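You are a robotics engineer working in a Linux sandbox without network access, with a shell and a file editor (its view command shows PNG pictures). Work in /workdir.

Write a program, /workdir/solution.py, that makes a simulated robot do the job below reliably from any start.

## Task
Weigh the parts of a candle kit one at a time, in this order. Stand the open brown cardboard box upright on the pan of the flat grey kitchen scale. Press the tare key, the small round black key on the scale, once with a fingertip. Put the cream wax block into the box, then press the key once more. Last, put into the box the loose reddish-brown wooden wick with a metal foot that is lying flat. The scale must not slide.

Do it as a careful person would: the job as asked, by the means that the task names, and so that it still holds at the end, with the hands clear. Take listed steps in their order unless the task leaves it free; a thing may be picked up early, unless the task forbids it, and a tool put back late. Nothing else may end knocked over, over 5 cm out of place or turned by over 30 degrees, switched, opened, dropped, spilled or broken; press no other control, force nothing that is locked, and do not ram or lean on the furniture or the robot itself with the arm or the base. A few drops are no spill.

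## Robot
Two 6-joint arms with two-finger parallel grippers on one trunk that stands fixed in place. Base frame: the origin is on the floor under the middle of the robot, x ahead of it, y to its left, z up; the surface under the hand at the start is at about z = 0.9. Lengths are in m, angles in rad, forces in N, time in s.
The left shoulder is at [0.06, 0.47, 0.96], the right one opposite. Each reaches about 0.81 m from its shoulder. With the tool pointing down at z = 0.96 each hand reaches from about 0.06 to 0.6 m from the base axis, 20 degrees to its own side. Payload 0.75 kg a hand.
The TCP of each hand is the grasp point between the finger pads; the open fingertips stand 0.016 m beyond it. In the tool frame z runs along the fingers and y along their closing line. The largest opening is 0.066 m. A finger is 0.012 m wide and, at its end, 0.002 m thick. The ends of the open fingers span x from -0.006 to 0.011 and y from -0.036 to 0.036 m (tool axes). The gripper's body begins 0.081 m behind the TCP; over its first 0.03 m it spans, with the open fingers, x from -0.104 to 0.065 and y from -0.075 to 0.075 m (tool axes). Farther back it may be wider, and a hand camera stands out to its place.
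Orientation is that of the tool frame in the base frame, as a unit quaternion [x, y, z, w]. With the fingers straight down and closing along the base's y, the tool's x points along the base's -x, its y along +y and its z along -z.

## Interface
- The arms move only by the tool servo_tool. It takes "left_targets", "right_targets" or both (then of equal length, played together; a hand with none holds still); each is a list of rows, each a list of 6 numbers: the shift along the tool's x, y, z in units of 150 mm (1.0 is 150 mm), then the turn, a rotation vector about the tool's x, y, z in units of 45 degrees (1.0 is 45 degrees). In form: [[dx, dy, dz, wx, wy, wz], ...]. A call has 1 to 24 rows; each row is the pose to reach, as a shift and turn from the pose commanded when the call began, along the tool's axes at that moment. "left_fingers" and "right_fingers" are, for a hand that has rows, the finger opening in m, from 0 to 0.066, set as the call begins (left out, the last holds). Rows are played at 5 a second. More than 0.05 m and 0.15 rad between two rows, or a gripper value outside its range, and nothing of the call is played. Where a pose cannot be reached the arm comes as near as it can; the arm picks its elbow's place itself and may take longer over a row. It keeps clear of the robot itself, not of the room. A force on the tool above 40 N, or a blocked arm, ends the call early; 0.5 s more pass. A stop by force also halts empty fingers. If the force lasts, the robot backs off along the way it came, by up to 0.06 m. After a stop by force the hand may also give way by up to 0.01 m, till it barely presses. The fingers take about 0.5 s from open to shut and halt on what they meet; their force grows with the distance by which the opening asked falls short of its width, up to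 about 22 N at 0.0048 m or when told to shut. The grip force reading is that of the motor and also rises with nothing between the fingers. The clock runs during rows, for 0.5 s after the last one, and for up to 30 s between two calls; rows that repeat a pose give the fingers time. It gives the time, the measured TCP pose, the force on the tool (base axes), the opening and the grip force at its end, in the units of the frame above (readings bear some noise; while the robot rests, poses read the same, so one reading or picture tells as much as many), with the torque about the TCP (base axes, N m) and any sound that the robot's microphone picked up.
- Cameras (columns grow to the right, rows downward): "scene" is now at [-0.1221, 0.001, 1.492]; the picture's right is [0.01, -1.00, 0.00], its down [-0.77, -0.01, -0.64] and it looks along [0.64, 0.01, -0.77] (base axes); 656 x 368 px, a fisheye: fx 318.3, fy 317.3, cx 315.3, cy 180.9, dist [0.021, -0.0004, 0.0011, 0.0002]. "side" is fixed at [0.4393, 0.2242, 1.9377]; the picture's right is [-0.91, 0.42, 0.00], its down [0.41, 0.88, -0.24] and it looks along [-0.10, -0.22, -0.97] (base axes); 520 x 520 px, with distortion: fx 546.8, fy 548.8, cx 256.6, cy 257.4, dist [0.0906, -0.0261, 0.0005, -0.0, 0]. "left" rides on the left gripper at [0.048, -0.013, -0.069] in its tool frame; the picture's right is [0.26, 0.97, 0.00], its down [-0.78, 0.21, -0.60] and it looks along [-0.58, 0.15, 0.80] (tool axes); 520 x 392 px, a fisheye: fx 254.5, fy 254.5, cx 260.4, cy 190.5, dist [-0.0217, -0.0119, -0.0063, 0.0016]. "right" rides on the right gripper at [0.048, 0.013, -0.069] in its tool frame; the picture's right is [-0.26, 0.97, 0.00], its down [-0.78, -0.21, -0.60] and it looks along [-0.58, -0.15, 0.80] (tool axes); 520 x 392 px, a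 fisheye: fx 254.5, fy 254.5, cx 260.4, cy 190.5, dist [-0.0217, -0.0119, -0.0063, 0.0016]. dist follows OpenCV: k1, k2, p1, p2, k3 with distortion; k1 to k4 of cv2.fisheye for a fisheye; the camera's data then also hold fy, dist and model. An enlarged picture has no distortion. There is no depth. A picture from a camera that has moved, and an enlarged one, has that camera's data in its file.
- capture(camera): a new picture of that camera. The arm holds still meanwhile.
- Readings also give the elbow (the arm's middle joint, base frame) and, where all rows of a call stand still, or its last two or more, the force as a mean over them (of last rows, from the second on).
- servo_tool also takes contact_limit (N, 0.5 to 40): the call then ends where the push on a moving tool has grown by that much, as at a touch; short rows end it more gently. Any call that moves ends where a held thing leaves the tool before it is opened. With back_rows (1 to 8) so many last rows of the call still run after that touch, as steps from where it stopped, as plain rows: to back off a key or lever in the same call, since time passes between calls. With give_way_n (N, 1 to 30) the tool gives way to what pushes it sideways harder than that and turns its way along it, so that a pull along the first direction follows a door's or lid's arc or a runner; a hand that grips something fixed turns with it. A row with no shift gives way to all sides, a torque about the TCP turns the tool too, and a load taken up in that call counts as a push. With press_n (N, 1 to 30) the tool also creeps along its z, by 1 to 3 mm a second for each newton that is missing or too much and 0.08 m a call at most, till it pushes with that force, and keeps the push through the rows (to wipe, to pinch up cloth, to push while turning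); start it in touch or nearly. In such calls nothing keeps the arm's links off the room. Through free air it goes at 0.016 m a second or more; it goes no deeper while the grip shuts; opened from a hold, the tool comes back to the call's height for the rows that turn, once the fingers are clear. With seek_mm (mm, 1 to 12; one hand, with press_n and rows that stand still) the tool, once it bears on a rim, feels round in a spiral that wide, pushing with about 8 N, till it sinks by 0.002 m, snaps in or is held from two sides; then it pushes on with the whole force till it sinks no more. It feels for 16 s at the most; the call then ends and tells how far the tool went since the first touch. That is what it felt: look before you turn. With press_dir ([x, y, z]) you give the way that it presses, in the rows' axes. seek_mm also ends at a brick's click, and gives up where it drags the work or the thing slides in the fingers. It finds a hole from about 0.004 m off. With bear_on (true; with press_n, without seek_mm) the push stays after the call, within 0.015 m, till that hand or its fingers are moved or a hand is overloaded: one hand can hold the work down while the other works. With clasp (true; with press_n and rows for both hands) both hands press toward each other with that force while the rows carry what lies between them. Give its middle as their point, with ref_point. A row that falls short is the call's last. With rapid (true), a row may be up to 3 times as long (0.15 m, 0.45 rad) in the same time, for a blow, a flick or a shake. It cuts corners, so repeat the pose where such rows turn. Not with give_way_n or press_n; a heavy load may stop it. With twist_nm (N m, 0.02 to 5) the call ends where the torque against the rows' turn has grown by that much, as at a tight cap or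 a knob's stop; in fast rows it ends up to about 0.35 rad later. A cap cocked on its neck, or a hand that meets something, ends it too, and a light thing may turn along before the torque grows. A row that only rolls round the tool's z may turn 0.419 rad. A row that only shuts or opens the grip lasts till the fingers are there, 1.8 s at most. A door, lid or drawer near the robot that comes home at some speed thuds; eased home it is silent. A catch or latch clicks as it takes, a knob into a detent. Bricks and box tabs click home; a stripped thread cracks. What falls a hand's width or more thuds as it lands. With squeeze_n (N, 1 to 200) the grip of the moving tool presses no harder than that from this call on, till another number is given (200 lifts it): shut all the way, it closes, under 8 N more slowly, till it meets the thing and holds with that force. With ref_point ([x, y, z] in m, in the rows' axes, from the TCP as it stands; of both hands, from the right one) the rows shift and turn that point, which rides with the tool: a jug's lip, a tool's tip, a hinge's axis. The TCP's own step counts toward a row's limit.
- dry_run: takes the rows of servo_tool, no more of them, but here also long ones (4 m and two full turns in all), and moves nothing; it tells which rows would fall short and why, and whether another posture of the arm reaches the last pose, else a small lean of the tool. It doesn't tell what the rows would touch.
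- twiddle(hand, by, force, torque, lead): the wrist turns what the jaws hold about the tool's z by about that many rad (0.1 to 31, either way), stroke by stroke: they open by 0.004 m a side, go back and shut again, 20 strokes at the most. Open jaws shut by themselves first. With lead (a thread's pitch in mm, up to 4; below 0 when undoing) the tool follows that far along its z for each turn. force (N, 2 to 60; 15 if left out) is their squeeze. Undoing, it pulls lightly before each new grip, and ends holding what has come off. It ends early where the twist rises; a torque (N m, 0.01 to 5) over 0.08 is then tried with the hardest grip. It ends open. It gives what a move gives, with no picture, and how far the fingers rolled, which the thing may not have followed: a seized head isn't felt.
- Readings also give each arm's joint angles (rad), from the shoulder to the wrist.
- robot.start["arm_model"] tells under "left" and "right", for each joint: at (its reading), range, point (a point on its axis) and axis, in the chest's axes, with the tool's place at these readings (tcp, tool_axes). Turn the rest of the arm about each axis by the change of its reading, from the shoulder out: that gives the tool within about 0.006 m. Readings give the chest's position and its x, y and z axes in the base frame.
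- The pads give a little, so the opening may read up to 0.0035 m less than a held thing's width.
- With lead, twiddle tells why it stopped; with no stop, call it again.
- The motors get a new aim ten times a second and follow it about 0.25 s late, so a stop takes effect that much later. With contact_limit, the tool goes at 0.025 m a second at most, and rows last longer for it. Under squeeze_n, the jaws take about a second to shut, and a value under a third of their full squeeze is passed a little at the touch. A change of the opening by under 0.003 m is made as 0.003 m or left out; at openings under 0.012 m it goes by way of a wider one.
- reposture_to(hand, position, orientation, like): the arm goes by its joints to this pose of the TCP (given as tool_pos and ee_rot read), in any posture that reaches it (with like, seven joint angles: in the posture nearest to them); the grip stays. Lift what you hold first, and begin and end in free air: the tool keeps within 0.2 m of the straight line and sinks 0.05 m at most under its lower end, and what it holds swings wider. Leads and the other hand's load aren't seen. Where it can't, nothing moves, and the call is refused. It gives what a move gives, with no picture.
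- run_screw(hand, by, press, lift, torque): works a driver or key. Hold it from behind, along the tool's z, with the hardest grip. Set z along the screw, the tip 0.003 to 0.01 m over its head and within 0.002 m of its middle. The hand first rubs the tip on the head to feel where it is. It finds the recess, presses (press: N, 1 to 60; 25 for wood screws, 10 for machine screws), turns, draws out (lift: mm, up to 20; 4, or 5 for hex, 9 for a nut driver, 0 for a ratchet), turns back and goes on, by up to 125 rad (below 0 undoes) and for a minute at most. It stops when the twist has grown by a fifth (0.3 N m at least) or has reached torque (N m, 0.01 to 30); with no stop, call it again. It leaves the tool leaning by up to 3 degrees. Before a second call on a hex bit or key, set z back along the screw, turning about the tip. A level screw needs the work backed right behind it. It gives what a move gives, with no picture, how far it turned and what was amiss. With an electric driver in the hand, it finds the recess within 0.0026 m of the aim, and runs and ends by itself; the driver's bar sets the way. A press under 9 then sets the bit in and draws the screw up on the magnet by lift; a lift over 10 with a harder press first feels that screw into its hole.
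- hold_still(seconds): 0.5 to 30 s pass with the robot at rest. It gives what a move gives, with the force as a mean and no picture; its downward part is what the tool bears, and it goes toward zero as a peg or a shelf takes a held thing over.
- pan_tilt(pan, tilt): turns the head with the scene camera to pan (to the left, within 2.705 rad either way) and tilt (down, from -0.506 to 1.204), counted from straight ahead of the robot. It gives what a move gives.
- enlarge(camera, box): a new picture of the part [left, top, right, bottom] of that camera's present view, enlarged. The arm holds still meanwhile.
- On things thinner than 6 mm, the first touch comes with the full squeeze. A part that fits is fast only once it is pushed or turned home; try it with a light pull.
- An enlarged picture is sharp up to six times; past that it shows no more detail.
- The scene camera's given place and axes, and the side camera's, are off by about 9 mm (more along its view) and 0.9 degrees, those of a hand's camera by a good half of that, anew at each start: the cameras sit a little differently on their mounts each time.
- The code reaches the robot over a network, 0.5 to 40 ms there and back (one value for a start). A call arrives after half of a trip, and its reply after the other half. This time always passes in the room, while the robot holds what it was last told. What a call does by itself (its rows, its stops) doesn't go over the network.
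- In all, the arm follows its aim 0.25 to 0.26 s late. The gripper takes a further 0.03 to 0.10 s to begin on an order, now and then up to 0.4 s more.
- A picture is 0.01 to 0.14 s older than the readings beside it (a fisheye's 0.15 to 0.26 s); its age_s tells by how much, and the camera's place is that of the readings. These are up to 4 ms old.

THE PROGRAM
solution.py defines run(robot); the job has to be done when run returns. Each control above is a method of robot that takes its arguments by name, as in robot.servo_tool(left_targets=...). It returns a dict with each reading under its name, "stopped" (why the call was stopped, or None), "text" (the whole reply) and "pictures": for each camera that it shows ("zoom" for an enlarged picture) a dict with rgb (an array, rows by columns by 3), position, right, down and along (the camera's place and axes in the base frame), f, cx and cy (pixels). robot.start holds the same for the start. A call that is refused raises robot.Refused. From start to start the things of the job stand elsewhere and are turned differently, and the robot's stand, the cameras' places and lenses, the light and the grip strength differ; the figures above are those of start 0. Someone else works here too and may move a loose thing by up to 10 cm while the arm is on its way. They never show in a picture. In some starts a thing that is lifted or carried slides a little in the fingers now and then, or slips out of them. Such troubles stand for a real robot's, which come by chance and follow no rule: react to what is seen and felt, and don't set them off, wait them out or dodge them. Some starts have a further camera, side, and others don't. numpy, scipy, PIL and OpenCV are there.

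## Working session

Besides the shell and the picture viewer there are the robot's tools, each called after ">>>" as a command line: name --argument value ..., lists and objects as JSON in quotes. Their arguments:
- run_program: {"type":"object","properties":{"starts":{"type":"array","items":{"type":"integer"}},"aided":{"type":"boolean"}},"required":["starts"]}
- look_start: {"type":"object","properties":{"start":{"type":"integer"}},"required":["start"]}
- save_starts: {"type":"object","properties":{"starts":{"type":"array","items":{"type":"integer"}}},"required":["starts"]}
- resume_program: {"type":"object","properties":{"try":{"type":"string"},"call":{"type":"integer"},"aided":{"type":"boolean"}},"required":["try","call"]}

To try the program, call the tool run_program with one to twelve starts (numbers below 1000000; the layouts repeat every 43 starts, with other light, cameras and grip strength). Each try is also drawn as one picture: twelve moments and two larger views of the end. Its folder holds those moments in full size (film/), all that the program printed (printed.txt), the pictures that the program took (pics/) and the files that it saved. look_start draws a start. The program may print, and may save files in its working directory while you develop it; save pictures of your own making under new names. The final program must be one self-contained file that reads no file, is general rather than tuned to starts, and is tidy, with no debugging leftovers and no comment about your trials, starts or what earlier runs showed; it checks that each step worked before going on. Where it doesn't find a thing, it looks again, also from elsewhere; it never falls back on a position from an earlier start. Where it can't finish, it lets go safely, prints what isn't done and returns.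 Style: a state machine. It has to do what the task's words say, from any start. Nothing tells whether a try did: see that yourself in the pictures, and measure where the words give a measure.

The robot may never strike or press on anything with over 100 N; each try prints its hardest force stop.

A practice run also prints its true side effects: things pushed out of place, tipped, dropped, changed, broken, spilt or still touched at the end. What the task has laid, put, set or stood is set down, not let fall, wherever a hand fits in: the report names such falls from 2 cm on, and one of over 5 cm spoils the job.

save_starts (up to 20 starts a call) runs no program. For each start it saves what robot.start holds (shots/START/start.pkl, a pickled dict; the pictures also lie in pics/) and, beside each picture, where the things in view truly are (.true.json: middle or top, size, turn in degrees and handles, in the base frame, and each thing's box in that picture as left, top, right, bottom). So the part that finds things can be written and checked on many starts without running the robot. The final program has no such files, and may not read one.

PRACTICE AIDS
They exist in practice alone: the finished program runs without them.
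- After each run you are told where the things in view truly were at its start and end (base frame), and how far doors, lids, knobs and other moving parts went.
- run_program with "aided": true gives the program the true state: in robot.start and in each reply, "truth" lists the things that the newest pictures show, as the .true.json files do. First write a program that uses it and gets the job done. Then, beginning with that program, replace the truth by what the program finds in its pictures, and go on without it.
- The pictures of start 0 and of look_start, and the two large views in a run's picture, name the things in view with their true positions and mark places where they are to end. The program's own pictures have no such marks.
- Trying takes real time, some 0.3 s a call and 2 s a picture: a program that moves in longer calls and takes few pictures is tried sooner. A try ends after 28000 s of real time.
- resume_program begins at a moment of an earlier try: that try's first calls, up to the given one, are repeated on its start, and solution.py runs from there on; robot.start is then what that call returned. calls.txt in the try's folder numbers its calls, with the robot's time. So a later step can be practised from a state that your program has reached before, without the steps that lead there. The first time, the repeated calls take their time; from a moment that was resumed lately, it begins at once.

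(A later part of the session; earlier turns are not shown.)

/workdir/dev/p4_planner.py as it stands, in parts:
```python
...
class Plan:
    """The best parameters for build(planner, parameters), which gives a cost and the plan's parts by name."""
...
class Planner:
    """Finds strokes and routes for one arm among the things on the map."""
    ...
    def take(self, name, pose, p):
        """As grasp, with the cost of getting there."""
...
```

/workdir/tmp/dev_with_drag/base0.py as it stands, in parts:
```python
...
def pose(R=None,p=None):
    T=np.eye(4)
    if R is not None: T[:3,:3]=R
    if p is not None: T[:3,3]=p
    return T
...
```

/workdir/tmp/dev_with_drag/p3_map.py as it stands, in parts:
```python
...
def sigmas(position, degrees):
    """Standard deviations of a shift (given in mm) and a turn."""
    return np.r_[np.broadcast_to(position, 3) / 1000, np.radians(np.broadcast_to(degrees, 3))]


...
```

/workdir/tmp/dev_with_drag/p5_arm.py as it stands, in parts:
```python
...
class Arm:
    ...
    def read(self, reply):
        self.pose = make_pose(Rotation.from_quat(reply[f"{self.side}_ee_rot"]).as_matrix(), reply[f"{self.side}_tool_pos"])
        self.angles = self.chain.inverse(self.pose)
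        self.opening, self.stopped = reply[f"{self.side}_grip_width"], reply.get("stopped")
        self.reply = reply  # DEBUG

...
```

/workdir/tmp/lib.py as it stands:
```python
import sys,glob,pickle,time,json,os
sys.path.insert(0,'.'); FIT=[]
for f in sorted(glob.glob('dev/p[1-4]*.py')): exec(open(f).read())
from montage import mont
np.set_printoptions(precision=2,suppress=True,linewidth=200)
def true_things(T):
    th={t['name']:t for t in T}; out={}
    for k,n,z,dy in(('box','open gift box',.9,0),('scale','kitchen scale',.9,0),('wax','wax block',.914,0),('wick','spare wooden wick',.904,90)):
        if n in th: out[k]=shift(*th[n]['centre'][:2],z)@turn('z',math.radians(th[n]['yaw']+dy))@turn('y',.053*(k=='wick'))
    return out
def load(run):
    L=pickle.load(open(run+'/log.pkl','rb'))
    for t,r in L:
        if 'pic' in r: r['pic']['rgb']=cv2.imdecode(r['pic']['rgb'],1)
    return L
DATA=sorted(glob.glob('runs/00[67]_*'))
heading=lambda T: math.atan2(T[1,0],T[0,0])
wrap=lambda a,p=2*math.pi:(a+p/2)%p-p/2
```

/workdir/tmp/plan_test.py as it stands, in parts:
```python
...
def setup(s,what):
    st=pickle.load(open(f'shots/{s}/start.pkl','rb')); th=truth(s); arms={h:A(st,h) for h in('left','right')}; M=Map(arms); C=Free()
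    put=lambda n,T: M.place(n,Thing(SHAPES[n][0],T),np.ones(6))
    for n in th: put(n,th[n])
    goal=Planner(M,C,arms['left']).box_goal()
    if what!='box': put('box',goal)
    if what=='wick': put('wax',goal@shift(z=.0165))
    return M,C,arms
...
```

>>> run_program --starts '[111,112,113,114,115,116,117,118,119,120,122,124]' --aided true

```text
start 111: the program ran to its end; ended at 344 s after 150 calls; force stops 0; side effects: none; picture: runs/025_start111/film.png
truly, at the start (base frame, m): open gift box middle [0.485, 0.238, 0.945], turned 122.0 degrees; kitchen scale pan top [0.474, 0.015, 0.918], turned -82.0 degrees; kitchen scale tare button middle [0.378, -0.053, 0.919], slid to -0.0 (shut 0.0, open 0.002); wax block middle [0.503, -0.209, 0.914], turned -156.0 degrees; spare wooden wick middle [0.494, -0.15, 0.904], turned -90.0 degrees; kitchen scale middle [0.456, 0.013, 0.909], turned -82.0 degrees; thank-you card middle [0.605, -0.425, 0.9], turned -96.0 degrees; ink pad middle [0.599, -0.295, 0.907], turned -90.0 degrees; mould drawer middle [0.503, -0.41, 0.775], slid to 0.0 (shut 0.0, open 0.36)
truly, at the end (base frame, m): open gift box middle [0.476, 0.018, 0.963], turned 98.0 degrees; kitchen scale pan top [0.474, 0.015, 0.918], turned -82.0 degrees; kitchen scale tare button middle [0.378, -0.053, 0.919], slid to -0.0 (shut 0.0, open 0.002); wax block middle [0.488, 0.027, 0.936], turned -167.0 degrees; spare wooden wick middle [0.472, 0.016, 0.95], turned -137.0 degrees; kitchen scale middle [0.456, 0.013, 0.909], turned -82.0 degrees
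truly, parts that move: kitchen scale tare button slides from 0 (shut) to 2 (open) mm: -0 at the start, -0 to 2 on the way, -0 at the end; mould drawer slides from 0 (shut) to 360 (open) mm: 0 at the start, 0 to 0 on the way, 0 at the end; wax tap turns from 0 (shut) to 90 (open) degrees: 0 at the start, 0 to 0 on the way, 0 at the end; wick drawer slides from 0 (shut) to 360 (open) mm: 0 at the start, 0 to 0 on the way, 0 at the end; melter heat dial turns from 0 (shut) to 180 (open) degrees: 0 at the start, 0 to 0 on the way, 0 at the end; melter switch turns from 0 (shut) to 50 (open) degrees: -0 at the start, -0 to -0 on the way, -0 at the end; ink pad lid turns from 0 (shut) to 180 (open) degrees: 180 at the start, 180 to 180 on the way, 180 at the end; small candle wick turns from -85 (shut) to 68 (open) degrees: 0 at the start, 0 to 0 on the way, 0 at the end
Done: stand the box on the pan
Done: tare the box
Done: put the wax into the box
Done: tare the wax
Done: put the wick into the box

start 112: the program ran to its end; ended at 352 s after 157 calls; force stops 0; side effects: none; picture: runs/025_start112/film.png
truly, at the start (base frame, m): open gift box middle [0.375, 0.122, 0.945], turned -73.0 degrees; kitchen scale pan top [0.566, -0.083, 0.918], turned -83.0 degrees; kitchen scale tare button middle [0.469, -0.15, 0.919], slid to -0.0 (shut 0.0, open 0.002); wax block middle [0.649, -0.267, 0.914], turned -61.0 degrees; spare wooden wick middle [0.494, -0.25, 0.904], turned -90.0 degrees; kitchen scale middle [0.548, -0.085, 0.909], turned -83.0 degrees
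truly, at the end (base frame, m): open gift box middle [0.567, -0.082, 0.963], turned -83.0 degrees; kitchen scale pan top [0.566, -0.083, 0.918], turned -83.0 degrees; kitchen scale tare button middle [0.469, -0.15, 0.919], slid to -0.0 (shut 0.0, open 0.002); wax block middle [0.577, -0.081, 0.936], turned 4.0 degrees; spare wooden wick middle [0.56, -0.072, 0.951], turned 56.0 degrees; kitchen scale middle [0.548, -0.085, 0.909], turned -83.0 degrees
truly, parts that move: kitchen scale tare button slides from 0 (shut) to 2 (open) mm: -0 at the start, -0 to 2 on the way, -0 at the end; wick drawer slides from 0 (shut) to 360 (open) mm: 0 at the start, 0 to 0 on the way, 0 at the end; wax tap turns from 0 (shut) to 90 (open) degrees: 0 at the start, 0 to 0 on the way, 0 at the end; melter heat dial turns from 0 (shut) to 180 (open) degrees: 0 at the start, 0 to 0 on the way, 0 at the end; ink pad lid turns from 0 (shut) to 180 (open) degrees: 180 at the start, 180 to 180 on the way, 180 at the end; small spray bottle trigger turns from 0 (shut) to 20 (open) degrees: -0 at the start, -0 to -0 on the way, -0 at the end; fragrance pump slides from 0 (shut) to 13 (open) mm: -0 at the start, -0 to -0 on the way, -0 at the end; mould drawer slides from 0 (shut) to 360 (open) mm: 0 at the start, 0 to 0 on the way, 0 at the end
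Done: stand the box on the pan
Done: tare the box
Done: put the wax into the box
Done: tare the wax
Done: put the wick into the box

start 113: the program ran to its end; ended at 342 s after 161 calls; force stops 0; side effects: none; picture: runs/025_start113/film.png
truly, at the start (base frame, m): open gift box middle [0.44, 0.223, 0.945], turned -173.0 degrees; kitchen scale pan top [0.383, -0.016, 0.918], turned 87.0 degrees; kitchen scale tare button middle [0.49, 0.033, 0.919], slid to -0.0 (shut 0.0, open 0.002); wax block middle [0.596, -0.19, 0.914], turned -66.0 degrees; spare wooden wick middle [0.444, -0.2, 0.904], turned -90.0 degrees; kitchen scale middle [0.401, -0.017, 0.909], turned 87.0 degrees; thank-you card middle [0.555, -0.475, 0.9], turned -96.0 degrees; ink pad middle [0.549, -0.345, 0.907], turned -90.0 degrees; mould drawer middle [0.453, -0.46, 0.775], slid to 0.0 (shut 0.0, open 0.36); ink pad lid middle [0.622, -0.345, 0.903], turned to 180.0 degrees (shut 0.0, open 180.0); small flat lid mould middle [0.623, -0.63, 0.905], turned -90.0 degrees; wick drawer middle [0.453, 0.12, 0.775], slid to 0.0 (shut 0.0, open 0.36)
truly, at the end (base frame, m): open gift box middle [0.383, -0.019, 0.963], turned 177.0 degrees; kitchen scale pan top [0.383, -0.016, 0.918], turned 87.0 degrees; kitchen scale tare button middle [0.49, 0.033, 0.919], slid to -0.0 (shut 0.0, open 0.002); wax block middle [0.384, -0.021, 0.936], turned -92.0 degrees; spare wooden wick middle [0.382, -0.023, 0.95], turned 131.0 degrees; kitchen scale middle [0.401, -0.017, 0.909], turned 87.0 degrees; thank-you card middle [0.555, -0.475, 0.9], turned -96.0 degrees; ink pad middle [0.549, -0.345, 0.907], turned -90.0 degrees
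truly, parts that move: kitchen scale tare button slides from 0 (shut) to 2 (open) mm: -0 at the start, -0 to 2 on the way, -0 at the end; mould drawer slides from 0 (shut) to 360 (open) mm: 0 at the start, 0 to 0 on the way, 0 at the end; ink pad lid turns from 0 (shut) to 180 (open) degrees: 180 at the start, 180 to 180 on the way, 180 at the end; wick drawer slides from 0 (shut) to 360 (open) mm: 0 at the start, 0 to 0 on the way, 0 at the end; wax tap turns from 0 (shut) to 90 (open) degrees: 0 at the start, 0 to 0 on the way, 0 at the end; melter heat dial turns from 0 (shut) to 180 (open) degrees: 0 at the start, 0 to 0 on the way, 0 at the end; melter switch turns from 0 (shut) to 50 (open) degrees: -0 at the start, -0 to -0 on the way, -0 at the end; fragrance pump slides from 0 (shut) to 13 (open) mm: -0 at the start, -0 to -0 on the way, -0 at the end
Done: stand the box on the pan
Done: tare the box
Done: put the wax into the box
Done: tare the wax
Done: put the wick into the box

start 114: the program ran to its end; ended at 334 s after 154 calls; force stops 0; side effects: none; picture: runs/025_start114/film.png
truly, at the start (base frame, m): open gift box middle [0.404, 0.279, 0.945], turned -94.0 degrees; kitchen scale pan top [0.431, -0.017, 0.918], turned -93.0 degrees; kitchen scale tare button middle [0.324, -0.066, 0.919], slid to -0.0 (shut 0.0, open 0.002); wax block middle [0.458, -0.285, 0.914], turned 153.0 degrees; spare wooden wick middle [0.444, -0.2, 0.904], turned -90.0 degrees; kitchen scale middle [0.413, -0.016, 0.909], turned -93.0 degrees; thank-you card middle [0.555, -0.475, 0.9], turned -96.0 degrees; ink pad middle [0.549, -0.345, 0.907], turned -90.0 degrees; wax tap middle [0.67, 0.308, 1.118], turned to 0.0 degrees (shut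 0.0, open 90.0); mould drawer middle [0.453, -0.46, 0.775], slid to 0.0 (shut 0.0, open 0.36); ink pad lid middle [0.622, -0.345, 0.903], turned to 180.0 degrees (shut 0.0, open 180.0); wick drawer middle [0.453, 0.12, 0.775], slid to 0.0 (shut 0.0, open 0.36); small flat lid mould middle [0.623, -0.63, 0.905], turned -90.0 degrees
truly, at the end (base frame, m): open gift box middle [0.432, -0.016, 0.963], turned -94.0 degrees; kitchen scale pan top [0.431, -0.017, 0.918], turned -93.0 degrees; kitchen scale tare button middle [0.324, -0.066, 0.919], slid to -0.0 (shut 0.0, open 0.002); wax block middle [0.432, -0.015, 0.936], turned -94.0 degrees; spare wooden wick middle [0.428, -0.02, 0.95], turned 132.0 degrees; kitchen scale middle [0.413, -0.016, 0.909], turned -93.0 degrees; thank-you card middle [0.555, -0.475, 0.9], turned -96.0 degrees; ink pad middle [0.549, -0.345, 0.907], turned -90.0 degrees
truly, parts that move: kitchen scale tare button slides from 0 (shut) to 2 (open) mm: -0 at the start, -0 to 2 on the way, -0 at the end; wax tap turns from 0 (shut) to 90 (open) degrees: 0 at the start, 0 to 0 on the way, 0 at the end; mould drawer slides from 0 (shut) to 360 (open) mm: 0 at the start, 0 to 0 on the way, 0 at the end; ink pad lid turns from 0 (shut) to 180 (open) degrees: 180 at the start, 180 to 180 on the way, 180 at the end; wick drawer slides from 0 (shut) to 360 (open) mm: 0 at the start, 0 to 0 on the way, 0 at the end; melter switch turns from 0 (shut) to 50 (open) degrees: -0 at the start, -0 to -0 on the way, -0 at the end; melter heat dial turns from 0 (shut) to 180 (open) degrees: 0 at the start, 0 to 0 on the way, 0 at the end; fourth pin of the small stand slides from -10 (shut) to 15 (open) mm: 0 at the start, 0 to 0 on the way, 0 at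 the end
Done: stand the box on the pan
Done: tare the box
Done: put the wax into the box
Done: tare the wax
Done: put the wick into the box

start 115: the program ran to its end; ended at 359 s after 154 calls; force stops 0; side effects: none; picture: runs/025_start115/film.png
truly, at the start (base frame, m): open gift box middle [0.366, 0.192, 0.945], turned -21.0 degrees; kitchen scale pan top [0.48, -0.028, 0.918], turned -86.0 degrees; kitchen scale tare button middle [0.38, -0.091, 0.919], slid to -0.0 (shut 0.0, open 0.002); wax block middle [0.678, -0.247, 0.914], turned 97.0 degrees; spare wooden wick middle [0.494, -0.2, 0.904], turned -90.0 degrees; kitchen scale middle [0.462, -0.029, 0.909], turned -86.0 degrees
truly, at the end (base frame, m): open gift box middle [0.482, -0.026, 0.963], turned -86.0 degrees; kitchen scale pan top [0.48, -0.028, 0.918], turned -86.0 degrees; kitchen scale tare button middle [0.38, -0.091, 0.919], slid to -0.0 (shut 0.0, open 0.002); wax block middle [0.488, -0.022, 0.936], turned 13.0 degrees; spare wooden wick middle [0.479, -0.039, 0.951], turned 132.0 degrees; kitchen scale middle [0.462, -0.029, 0.909], turned -86.0 degrees
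truly, parts that move: kitchen scale tare button slides from 0 (shut) to 2 (open) mm: -0 at the start, -0 to 2 on the way, -0 at the end; wick drawer slides from 0 (shut) to 360 (open) mm: 0 at the start, 0 to 0 on the way, 0 at the end; wax tap turns from 0 (shut) to 90 (open) degrees: 0 at the start, 0 to 0 on the way, 0 at the end; melter heat dial turns from 0 (shut) to 180 (open) degrees: 0 at the start, 0 to 0 on the way, 0 at the end; ink pad lid turns from 0 (shut) to 180 (open) degrees: 180 at the start, 180 to 180 on the way, 180 at the end; mould drawer slides from 0 (shut) to 360 (open) mm: 0 at the start, 0 to 0 on the way, 0 at the end; small candle wick turns from -85 (shut) to 68 (open) degrees: 0 at the start, 0 to 0 on the way, 0 at the end; fourth pin of the small stand slides from -10 (shut) to 15 (open) mm: 0 at the start, 0 to 0 on the way, 0 at the end
Done: stand the box on the pan
Done: tare the box
Done: put the wax into the box
Done: tare the wax
Done: put the wick into the box

start 116: the program ran to its end; ended at 363 s after 162 calls; force stops 2, the hardest at 40 N; side effects: none; picture: runs/025_start116/film.png
truly, at the start (base frame, m): open gift box middle [0.428, 0.166, 0.945], turned -108.0 degrees; kitchen scale pan top [0.57, -0.06, 0.918], turned -89.0 degrees; kitchen scale tare button middle [0.467, -0.117, 0.919], slid to -0.0 (shut 0.0, open 0.002); wax block middle [0.612, -0.198, 0.914], turned 158.0 degrees; spare wooden wick middle [0.444, -0.2, 0.904], turned -90.0 degrees; kitchen scale middle [0.552, -0.06, 0.909], turned -89.0 degrees; wick drawer middle [0.453, 0.12, 0.775], slid to 0.0 (shut 0.0, open 0.36); wax tap middle [0.67, 0.307, 1.118], turned to 0.0 degrees (shut 0.0, open 90.0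)
truly, at the end (base frame, m): open gift box middle [0.572, -0.059, 0.963], turned -89.0 degrees; kitchen scale pan top [0.57, -0.06, 0.918], turned -89.0 degrees; kitchen scale tare button middle [0.467, -0.117, 0.919], slid to -0.0 (shut 0.0, open 0.002); wax block middle [0.584, -0.049, 0.936], turned -175.0 degrees; spare wooden wick middle [0.565, -0.064, 0.952], turned 134.0 degrees; kitchen scale middle [0.552, -0.06, 0.909], turned -89.0 degrees; thank-you card middle [0.555, -0.475, 0.9], turned -96.0 degrees; ink pad middle [0.549, -0.345, 0.907], turned -90.0 degrees
truly, parts that move: kitchen scale tare button slides from 0 (shut) to 2 (open) mm: -0 at the start, -0 to 2 on the way, -0 at the end; wick drawer slides from 0 (shut) to 360 (open) mm: 0 at the start, 0 to 0 on the way, 0 at the end; wax tap turns from 0 (shut) to 90 (open) degrees: 0 at the start, 0 to 0 on the way, 0 at the end; melter heat dial turns from 0 (shut) to 180 (open) degrees: 0 at the start, 0 to 0 on the way, 0 at the end; melter switch turns from 0 (shut) to 50 (open) degrees: -0 at the start, -0 to -0 on the way, -0 at the end; ink pad lid turns from 0 (shut) to 180 (open) degrees: 180 at the start, 180 to 180 on the way, 180 at the end; fragrance pump slides from 0 (shut) to 13 (open) mm: -0 at the start, -0 to -0 on the way, -0 at the end; small spray bottle trigger turns from 0 (shut) to 20 (open) degrees: -0 at the start, -0 to -0 on the way, -0 at the end
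Done: stand the box on the pan
Done: tare the box
Done: put the wax into the box
Done: tare the wax
Done: put the wick into the box

start 117: the program ran to its end; ended at 344 s after 155 calls; force stops 0; side effects: none; picture: runs/025_start117/film.png
truly, at the start (base frame, m): open gift box middle [0.396, 0.14, 0.945], turned -3.0 degrees; kitchen scale pan top [0.508, -0.08, 0.918], turned -90.0 degrees; kitchen scale tare button middle [0.404, -0.135, 0.919], slid to -0.0 (shut 0.0, open 0.002); wax block middle [0.566, -0.267, 0.914], turned 113.0 degrees; spare wooden wick middle [0.444, -0.25, 0.904], turned -90.0 degrees; kitchen scale middle [0.49, -0.08, 0.909], turned -90.0 degrees; ink pad middle [0.549, -0.395, 0.907], turned -90.0 degrees; wax tap middle [0.67, 0.257, 1.118], turned to 0.0 degrees (shut 0.0, open 90.0)
truly, at the end (base frame, m): open gift box middle [0.509, -0.08, 0.963], turned -1.0 degrees; kitchen scale pan top [0.508, -0.08, 0.918], turned -90.0 degrees; kitchen scale tare button middle [0.404, -0.135, 0.919], slid to -0.0 (shut 0.0, open 0.002); wax block middle [0.512, -0.077, 0.936], turned 180.0 degrees; spare wooden wick middle [0.509, -0.08, 0.95], turned 133.0 degrees; kitchen scale middle [0.49, -0.08, 0.909], turned -90.0 degrees; thank-you card middle [0.555, -0.525, 0.9], turned -96.0 degrees; ink pad middle [0.549, -0.395, 0.907], turned -90.0 degrees
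truly, parts that move: kitchen scale tare button slides from 0 (shut) to 2 (open) mm: -0 at the start, -0 to 2 on the way, -0 at the end; wax tap turns from 0 (shut) to 90 (open) degrees: 0 at the start, 0 to 0 on the way, 0 at the end; wick drawer slides from 0 (shut) to 360 (open) mm: 0 at the start, 0 to 0 on the way, 0 at the end; melter heat dial turns from 0 (shut) to 180 (open) degrees: 0 at the start, 0 to 0 on the way, 0 at the end; melter switch turns from 0 (shut) to 50 (open) degrees: -0 at the start, -0 to -0 on the way, -0 at the end; ink pad lid turns from 0 (shut) to 180 (open) degrees: 180 at the start, 180 to 180 on the way, 180 at the end; mould drawer slides from 0 (shut) to 360 (open) mm: 0 at the start, 0 to 0 on the way, 0 at the end; small spray bottle trigger turns from 0 (shut) to 20 (open) degrees: -0 at the start, -0 to -0 on the way, -0 at the end
Done: stand the box on the pan
Done: tare the box
Done: put the wax into the box
Done: tare the wax
Done: put the wick into the box

start 118: the program ran to its end; ended at 390 s after 169 calls; force stops 0; side effects: none; picture: runs/025_start118/film.png
truly, at the start (base frame, m): open gift box middle [0.415, 0.287, 0.945], turned -150.0 degrees; kitchen scale pan top [0.486, 0.021, 0.918], turned 0.0 degrees; kitchen scale tare button middle [0.541, -0.083, 0.919], slid to -0.0 (shut 0.0, open 0.002); wax block middle [0.592, -0.208, 0.914], turned -125.0 degrees; spare wooden wick middle [0.444, -0.2, 0.904], turned -90.0 degrees; kitchen scale middle [0.486, 0.003, 0.909], turned 0.0 degrees; thank-you card middle [0.555, -0.475, 0.9], turned -96.0 degrees; ink pad middle [0.549, -0.345, 0.907], turned -90.0 degrees; mould drawer middle [0.453, -0.46, 0.775], slid to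 0.0 (shut 0.0, open 0.36); ink pad lid middle [0.622, -0.345, 0.903], turned to 180.0 degrees (shut 0.0, open 180.0); small flat lid mould middle [0.623, -0.63, 0.905], turned -90.0 degrees
truly, at the end (base frame, m): open gift box middle [0.489, 0.022, 0.963], turned -180.0 degrees; kitchen scale pan top [0.486, 0.021, 0.918], turned 0.0 degrees; kitchen scale tare button middle [0.541, -0.083, 0.919], slid to -0.0 (shut 0.0, open 0.002); wax block middle [0.497, 0.038, 0.936], turned -96.0 degrees; spare wooden wick middle [0.483, 0.017, 0.958], turned 179.0 degrees; kitchen scale middle [0.486, 0.003, 0.909], turned 0.0 degrees; thank-you card middle [0.555, -0.475, 0.9], turned -96.0 degrees; ink pad middle [0.549, -0.345, 0.907], turned -90.0 degrees
truly, parts that move: kitchen scale tare button slides from 0 (shut) to 2 (open) mm: -0 at the start, -0 to 2 on the way, -0 at the end; mould drawer slides from 0 (shut) to 360 (open) mm: 0 at the start, 0 to 0 on the way, 0 at the end; ink pad lid turns from 0 (shut) to 180 (open) degrees: 180 at the start, 180 to 180 on the way, 180 at the end; wax tap turns from 0 (shut) to 90 (open) degrees: 0 at the start, 0 to 0 on the way, 0 at the end; melter switch turns from 0 (shut) to 50 (open) degrees: -0 at the start, -0 to -0 on the way, -0 at the end; melter heat dial turns from 0 (shut) to 180 (open) degrees: 0 at the start, 0 to 0 on the way, 0 at the end; wick drawer slides from 0 (shut) to 360 (open) mm: 0 at the start, 0 to 0 on the way, 0 at the end; small spray bottle trigger turns from 0 (shut) to 20 (open) degrees: -0 at the start, -0 to -0 on the way, -0 at the end
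Done: stand the box on the pan
Done: tare the box
Done: put the wax into the box
Done: tare the wax
Done: put the wick into the box

start 119: the program ran to its end; ended at 382 s after 164 calls; force stops 0; side effects: none; picture: runs/025_start119/film.png
truly, at the start (base frame, m): open gift box middle [0.343, 0.163, 0.945], turned -95.0 degrees; kitchen scale pan top [0.523, -0.091, 0.918], turned -91.0 degrees; kitchen scale tare button middle [0.419, -0.145, 0.919], slid to -0.0 (shut 0.0, open 0.002); wax block middle [0.575, -0.276, 0.914], turned -84.0 degrees; spare wooden wick middle [0.444, -0.25, 0.904], turned -90.0 degrees; kitchen scale middle [0.505, -0.091, 0.909], turned -91.0 degrees; ink pad middle [0.549, -0.395, 0.907], turned -90.0 degrees; wax tap middle [0.67, 0.258, 1.118], turned to 0.0 degrees (shut 0.0, open 90.0); wick drawer middle [0.453, 0.07, 0.775], slid to 0.0 (shut 0.0, open 0.36)
truly, at the end (base frame, m): open gift box middle [0.523, -0.089, 0.963], turned -92.0 degrees; kitchen scale pan top [0.523, -0.091, 0.918], turned -91.0 degrees; kitchen scale tare button middle [0.419, -0.145, 0.919], slid to -0.0 (shut 0.0, open 0.002); wax block middle [0.531, -0.087, 0.936], turned -176.0 degrees; spare wooden wick middle [0.516, -0.097, 0.951], turned 136.0 degrees; kitchen scale middle [0.505, -0.091, 0.909], turned -91.0 degrees; thank-you card middle [0.555, -0.525, 0.9], turned -96.0 degrees; ink pad middle [0.549, -0.395, 0.907], turned -90.0 degrees
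truly, parts that move: kitchen scale tare button slides from 0 (shut) to 2 (open) mm: -0 at the start, -0 to 2 on the way, -0 at the end; wax tap turns from 0 (shut) to 90 (open) degrees: 0 at the start, 0 to 0 on the way, 0 at the end; wick drawer slides from 0 (shut) to 360 (open) mm: 0 at the start, 0 to 0 on the way, 0 at the end; melter heat dial turns from 0 (shut) to 180 (open) degrees: 0 at the start, 0 to 0 on the way, 0 at the end; melter switch turns from 0 (shut) to 50 (open) degrees: -0 at the start, -0 to -0 on the way, -0 at the end; ink pad lid turns from 0 (shut) to 180 (open) degrees: 180 at the start, 180 to 180 on the way, 180 at the end; mould drawer slides from 0 (shut) to 360 (open) mm: 0 at the start, 0 to 0 on the way, 0 at the end; small spray bottle trigger turns from 0 (shut) to 20 (open) degrees: -0 at the start, -0 to -0 on the way, -0 at the end
Done: stand the box on the pan
Done: tare the box
Done: put the wax into the box
Done: tare the wax
Done: put the wick into the box

start 120: the program ran to its end; ended at 358 s after 161 calls; force stops 0; side effects: none; picture: runs/025_start120/film.png
truly, at the start (base frame, m): open gift box middle [0.489, 0.25, 0.945], turned 10.0 degrees; kitchen scale pan top [0.459, 0.052, 0.918], turned 94.0 degrees; kitchen scale tare button middle [0.559, 0.113, 0.919], slid to -0.0 (shut 0.0, open 0.002); wax block middle [0.576, -0.097, 0.914], turned -165.0 degrees; spare wooden wick middle [0.444, -0.1, 0.904], turned -90.0 degrees; kitchen scale middle [0.477, 0.053, 0.909], turned 94.0 degrees; thank-you card middle [0.555, -0.375, 0.9], turned -96.0 degrees; small flat lid mould middle [0.623, -0.53, 0.905], turned -90.0 degrees; ink pad middle [0.549, -0.245, 0.907],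 turned -90.0 degrees; mould drawer middle [0.453, -0.36, 0.775], slid to 0.0 (shut 0.0, open 0.36); flat pot lid middle [0.618, -0.645, 0.903], turned -90.0 degrees; small candle middle [0.688, -0.453, 0.933], turned 10.0 degrees
truly, at the end (base frame, m): open gift box middle [0.456, 0.05, 0.963], turned 4.0 degrees; kitchen scale pan top [0.459, 0.052, 0.918], turned 94.0 degrees; kitchen scale tare button middle [0.559, 0.113, 0.919], slid to -0.0 (shut 0.0, open 0.002); wax block middle [0.466, 0.065, 0.936], turned -91.0 degrees; spare wooden wick middle [0.455, 0.053, 0.957], turned 91.0 degrees; kitchen scale middle [0.477, 0.053, 0.909], turned 94.0 degrees; wax tap middle [0.67, 0.408, 1.118], turned to 0.0 degrees (shut 0.0, open 90.0)
truly, parts that move: kitchen scale tare button slides from 0 (shut) to 2 (open) mm: -0 at the start, -0 to 2 on the way, -0 at the end; mould drawer slides from 0 (shut) to 360 (open) mm: 0 at the start, 0 to 0 on the way, 0 at the end; wax tap turns from 0 (shut) to 90 (open) degrees: 0 at the start, 0 to 0 on the way, 0 at the end; melter heat dial turns from 0 (shut) to 180 (open) degrees: 0 at the start, 0 to 0 on the way, 0 at the end; melter switch turns from 0 (shut) to 50 (open) degrees: -0 at the start, -0 to -0 on the way, -0 at the end; wick drawer slides from 0 (shut) to 360 (open) mm: 0 at the start, 0 to 0 on the way, 0 at the end; ink pad lid turns from 0 (shut) to 180 (open) degrees: 180 at the start, 180 to 180 on the way, 180 at the end; fragrance pump slides from 0 (shut) to 13 (open) mm: -0 at the start, -0 to -0 on the way, -0 at the end
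Done: stand the box on the pan
Done: tare the box
Done: put the wax into the box
Done: tare the wax
Done: put the wick into the box

start 122: the program ran to its end; ended at 308 s after 150 calls; force stops 0; side effects: none; picture: runs/025_start122/film.png
truly, at the start (base frame, m): open gift box middle [0.319, 0.095, 0.945], turned -4.0 degrees; kitchen scale pan top [0.458, -0.073, 0.918], turned -89.0 degrees; kitchen scale tare button middle [0.355, -0.13, 0.919], slid to -0.0 (shut 0.0, open 0.002); wax block middle [0.571, -0.272, 0.914], turned -48.0 degrees; spare wooden wick middle [0.444, -0.25, 0.904], turned -90.0 degrees; kitchen scale middle [0.44, -0.073, 0.909], turned -89.0 degrees; ink pad middle [0.549, -0.395, 0.907], turned -90.0 degrees; wax tap middle [0.67, 0.258, 1.118], turned to 0.0 degrees (shut 0.0, open 90.0)
truly, at the end (base frame, m): open gift box middle [0.461, -0.072, 0.963], turned 1.0 degrees; kitchen scale pan top [0.458, -0.073, 0.918], turned -89.0 degrees; kitchen scale tare button middle [0.355, -0.13, 0.919], slid to -0.0 (shut 0.0, open 0.002); wax block middle [0.46, -0.072, 0.936], turned 2.0 degrees; spare wooden wick middle [0.468, -0.077, 0.95], turned -136.0 degrees; kitchen scale middle [0.44, -0.073, 0.909], turned -89.0 degrees; thank-you card middle [0.555, -0.525, 0.9], turned -96.0 degrees; ink pad middle [0.549, -0.395, 0.907], turned -90.0 degrees
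truly, parts that move: kitchen scale tare button slides from 0 (shut) to 2 (open) mm: -0 at the start, -0 to 2 on the way, -0 at the end; wax tap turns from 0 (shut) to 90 (open) degrees: 0 at the start, 0 to 0 on the way, 0 at the end; wick drawer slides from 0 (shut) to 360 (open) mm: 0 at the start, 0 to 0 on the way, 0 at the end; ink pad lid turns from 0 (shut) to 180 (open) degrees: 180 at the start, 180 to 180 on the way, 180 at the end; melter heat dial turns from 0 (shut) to 180 (open) degrees: 0 at the start, 0 to 0 on the way, 0 at the end; mould drawer slides from 0 (shut) to 360 (open) mm: 0 at the start, 0 to 0 on the way, 0 at the end; small spray bottle trigger turns from 0 (shut) to 20 (open) degrees: -0 at the start, -0 to -0 on the way, -0 at the end; fourth pin of the small stand slides from -10 (shut) to 15 (open) mm: 0 at the start, 0 to 0 on the way, 0 at the end
Done: stand the box on the pan
Done: tare the box
Done: put the wax into the box
Done: tare the wax
Done: put the wick into the box

start 124: the program ran to its end; ended at 368 s after 164 calls; force stops 0; side effects: none; picture: runs/025_start124/film.png
truly, at the start (base frame, m): open gift box middle [0.409, 0.117, 0.945], turned 124.0 degrees; kitchen scale pan top [0.4, -0.11, 0.918], turned -83.0 degrees; kitchen scale tare button middle [0.304, -0.177, 0.919], slid to -0.0 (shut 0.0, open 0.002); wax block middle [0.572, -0.289, 0.914], turned 4.0 degrees; spare wooden wick middle [0.444, -0.25, 0.904], turned -90.0 degrees; kitchen scale middle [0.382, -0.112, 0.909], turned -83.0 degrees; ink pad middle [0.549, -0.395, 0.907], turned -90.0 degrees; wax tap middle [0.67, 0.258, 1.118], turned to 0.0 degrees (shut 0.0, open 90.0)
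truly, at the end (base frame, m): open gift box middle [0.401, -0.108, 0.963], turned 97.0 degrees; kitchen scale pan top [0.4, -0.11, 0.918], turned -83.0 degrees; kitchen scale tare button middle [0.304, -0.177, 0.919], slid to -0.0 (shut 0.0, open 0.002); wax block middle [0.401, -0.108, 0.936], turned -172.0 degrees; spare wooden wick middle [0.399, -0.106, 0.95], turned 53.0 degrees; kitchen scale middle [0.382, -0.112, 0.909], turned -83.0 degrees; thank-you card middle [0.555, -0.525, 0.9], turned -96.0 degrees; ink pad middle [0.549, -0.395, 0.907], turned -90.0 degrees
truly, parts that move: kitchen scale tare button slides from 0 (shut) to 2 (open) mm: -0 at the start, -0 to 2 on the way, -0 at the end; wax tap turns from 0 (shut) to 90 (open) degrees: 0 at the start, 0 to 0 on the way, 0 at the end; wick drawer slides from 0 (shut) to 360 (open) mm: 0 at the start, 0 to 0 on the way, 0 at the end; melter heat dial turns from 0 (shut) to 180 (open) degrees: 0 at the start, 0 to 0 on the way, 0 at the end; melter switch turns from 0 (shut) to 50 (open) degrees: -0 at the start, -0 to -0 on the way, -0 at the end; ink pad lid turns from 0 (shut) to 180 (open) degrees: 180 at the start, 180 to 180 on the way, 180 at the end; mould drawer slides from 0 (shut) to 360 (open) mm: 0 at the start, 0 to 0 on the way, 0 at the end; small spray bottle trigger turns from 0 (shut) to 20 (open) degrees: -0 at the start, -0 to -0 on the way, -0 at the end
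Done: stand the box on the pan
Done: tare the box
Done: put the wax into the box
Done: tare the wax
Done: put the wick into the box
```

```bash
cd /workdir; python3 tmp/sm.py runs/025_*
```

```text
025_start111 AP.box:l0.2/19/19 CA.box:l0.0/20 AI.key:r0.0/5 dr=F click dr=T AP.wax:r4.5/31/32 f16 CA.wax:r3.4/34 f16 ds=F AI.key:r0.0/4 dr=F click dr=T AP.wick:r1.8/10/50 f12 CA.wick:r1.8/50 f12 ds=F
   miss xy90 2 z90 3 zmax 5 pan ['7.9 4.5'] nofit {}
025_start112 AP.box:r0.8/35/35 CA.box:r0.0/34 AI.key:r0.0/5 dr=F click dr=T AP.wax:r6.6/42/33 f15 CA.wax:r2.9/32 f16 ds=F AI.key:r0.0/6 dr=F click dr=T AP.wick:r2.3/9/42 f12 CA.wick:r1.9/43 f11 ds=F
   miss xy90 2 z90 4 zmax 5 pan ['8.4 5.'] nofit {'box': 2}
025_start113 AP.box:l0.2/16/16 CA.box:l0.0/16 AI.key:l0.5/26 dl=F click MOVED@L92 PRESS_KEY key box [ 0. -1. 0.] tilt 0 dl=T AP.wax:r3.0/17/16 f4 CA.wax:r1.0/18 f4 MOVED@L149 SET_DOWN wax box [0. 1. 0.] tilt 0 ds=N AI.key:l0.5/27 dl=F click dl=T AP.wick:r0.9/14/30 f10 CA.wick:r0.4/26 f8 ds=N
   miss xy90 1 z90 3 zmax 8 pan ['6.1 5.6'] nofit {'wick': 1}
025_start114 AP.box:l0.3/22/22 CA.box:l0.0/23 AI.key:r0.0/6 dr=F click dr=T AP.wax:r1.6/24/23 f3 CA.wax:r0.9/24 f4 ds=F AI.key:r0.0/6 dr=F click dr=T AP.wick:r1.2/17/36 f12 CA.wick:r0.7/33 f10 MOVED@L236 SET_DOWN wick wax [1. 0. 0.] tilt 0 ds=F
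   miss xy90 1 z90 3 zmax 7 pan ['8.4 5.2'] nofit {'wax': 1, 'wick': 1}
025_start115 AP.box:l0.6/32/32 CA.box:l0.1/32 AI.key:r0.0/5 dr=F click dr=T AP.wax:r15.3/48/33 f14 CA.wax:r2.2/34 f13 ds=F AI.key:r0.0/4 dr=F click dr=T AP.wick:r1.6/8/40 f11 CA.wick:r1.2/39 f11 ds=F
   miss xy90 1 z90 3 zmax 6 pan ['8.4 4.5'] nofit {'box': 1, 'wick': 1}
025_start116 AP.box:r3.0/52/51 stop stop CA.box:r0.1/52 AI.key:r0.0/5 dr=F click MOVED@L100 PRESS_KEY key box [1. 0. 0.] tilt 0 dr=T AP.wax:r6.9/19/41 f16 CA.wax:r2.9/42 f16 MOVED@L160 CHECK_PLACE wax box [-1. 0. 0.] tilt 0 ds=F AI.key:r0.0/5 dr=F click MOVED@L192 PRESS_KEY key box [1. 0. 0.] tilt 0 dr=T AP.wick:r2.2/13/52 f14 CA.wick:r2.1/53 f15 MOVED@L249 SET_DOWN wick box [-1. 0. 0.] tilt 0 ds=F
   miss xy90 2 z90 4 zmax 8 pan ['8. 3.'] nofit {'scale': 1, 'box': 2, 'wax': 1, 'wick': 2}
025_start117 AP.box:r1.3/43/43 CA.box:r0.0/41 AI.key:r0.0/7 dr=F click dr=T AP.wax:r3.0/6/26 f12 CA.wax:r1.8/25 f11 MOVED@L148 SET_DOWN wax box [1. 0. 0.] tilt 0 ds=F AI.key:r0.0/7 dr=F click dr=T AP.wick:r1.0/18/33 f10 CA.wick:r0.6/33 f9 ds=F
   miss xy90 2 z90 4 zmax 9 pan ['9.2 5.5'] nofit {'box': 3, 'wax': 3, 'wick': 1}
025_start118 AP.box:l0.3/24/24 CA.box:l0.0/24 AI.key:r0.4/22 dr=F click dr=T AP.wax:r5.5/16/37 f16 MOVED@L107 GRASP wax wax [39. 43. 0.] tilt 0 AP.wax:r5.7/34/34 f16 CA.wax:r4.1/34 f16 ds=F AI.key:r0.4/21 dr=F click dr=T AP.wick:r2.0/13/52 f14 CA.wick:r1.7/57 f13 MOVED@L253 SET_DOWN wick wax [0. 1. 0.] tilt 0 ds=F
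   miss xy90 2 z90 5 zmax 9 pan ['7.1 5.5'] nofit {'wax': 1, 'fingers': 1, 'wick': 1}
025_start119 AP.box:r1.3/43/43 CA.box:r0.0/41 AI.key:r0.0/6 dr=F click dr=T AP.wax:r3.7/5/30 f15 MOVED@L106 GRASP wax wax [68. 8. 0.] tilt 0 AP.wax:r10.5/45/29 f12 CA.wax:r1.6/31 f11 ds=F AI.key:r0.0/8 dr=F click dr=T AP.wick:r1.1/10/36 f9 CA.wick:r0.9/36 f10 MOVED@L251 SET_DOWN wick wax [0. 1. 0.] tilt 0 ds=F
   miss xy90 1 z90 3 zmax 6 pan ['6.6 6.1'] nofit {'box': 2, 'wick': 1}
025_start120 AP.box:l0.1/7/7 CA.box:l0.0/10 AI.key:l0.5/27 dl=F click dl=N ds=N AP.wax:r8.6/26/32 f16 CA.wax:r3.6/33 f16 ds=N AI.key:l0.6/28 dl=F click dl=T AP.wick:r2.3/6/48 f13 CA.wick:r1.7/53 f13 ds=N
   miss xy90 1 z90 4 zmax 6 pan ['8.2 4.'] nofit {}
025_start122 AP.box:r0.3/22/22 CA.box:r0.0/22 AI.key:r0.0/3 dr=F click dr=T AP.wax:r2.5/23/23 f13 CA.wax:r0.8/19 f2 ds=F AI.key:r0.0/3 dr=F click dr=T AP.wick:r1.7/17/38 f14 CA.wick:r0.9/30 f10 MOVED@L236 SET_DOWN wick wax [1. 0. 0.] tilt 0 ds=F
   miss xy90 1 z90 4 zmax 7 pan ['8.8 3.5'] nofit {'fingers': 1, 'box': 2, 'wick': 1}
025_start124 AP.box:r0.7/35/35 MOVED@L19 GRASP box box [ 90. -13.  0.] tilt 0 AP.box:l0.9/37/37 CA.box:l0.1/37 AI.key:r0.0/6 dr=F click dr=T AP.wax:r4.5/7/6 f16 CA.wax:r0.8/2 f1 MOVED@L159 SET_DOWN wax box [1. 0. 0.] tilt 0 ds=F AI.key:r0.0/6 dr=F click dr=T AP.wick:r1.3/28/36 f9 CA.wick:r0.5/38 f8 ds=F
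   miss xy90 1 z90 3 zmax 4 pan ['7.6 5.4'] nofit {'box': 1}
```

```bash
cd /workdir; cat > tmp/cal_test.py <<'EOF'
import sys
a=sys.argv; __name__='x'; exec(open('tmp/plan_test.py').read())
what=a[1]
for s in map(int,a[2:]):
    M,C,arms=setup(s,what); rng=np.random.default_rng(s); T=M.pose(what); out=[]
    def build(pl,p): return pl.take(what,T,p)[0],{}
    f=lambda: min((Plan(Planner(M,C,x),build,Planner.GRIPS[what]) for x in arms.values() if norm(T[:3,3]-x.chain.shoulder)<.85),key=lambda p:p.cost).cost
    c0=f()
    if c0>2.5:
        for k in range(10):
            for side in arms:
                M.state[M.blocks[side,'joints']]=rng.normal(size=6)*np.radians([1.2,1.2,1.2,2.5,1.8,2.5]); M.state[M.blocks[side,'base']]=rng.normal(size=6)*sigmas(4,.7)
            out.append(round(f()))
    print(s,round(c0,1),sorted(out),flush=True)
EOF
export OMP_NUM_THREADS=1 OPENBLAS_NUM_THREADS=1; (python3 tmp/cal_test.py wax $(seq 0 2 42) > tmp/mvA.txt 2>&1 &) ; timeout 560 python3 tmp/cal_test.py wax $(seq 1 2 41) > tmp/mvB.txt 2>&1; sleep 15; cat tmp/mvA.txt tmp/mvB.txt | sort -n | grep -v "\[\]"
```

```text
8 3.3 [3, 3, 3, 3, 3, 4, 4, 4, 4, 4]
11 4.7 [4, 4, 4, 4, 4, 4, 5, 5, 5, 5]
23 5.1 [4, 5, 5, 5, 5, 5, 5, 5, 5, 6]
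26 4.1 [4, 4, 4, 4, 4, 4, 4, 5, 5, 5]
27 3.5 [3, 3, 3, 3, 4, 4, 4, 4, 4, 4]
29 6.9 [6, 6, 6, 6, 7, 7, 7, 7, 7, 8]
30 2.6 [2, 2, 2, 3, 3, 3, 3, 3, 3, 3]
35 7.8 [7, 7, 7, 8, 8, 8, 8, 8, 9, 9]
37 12.4 [12, 12, 12, 12, 12, 12, 13, 13, 15, 16]
```

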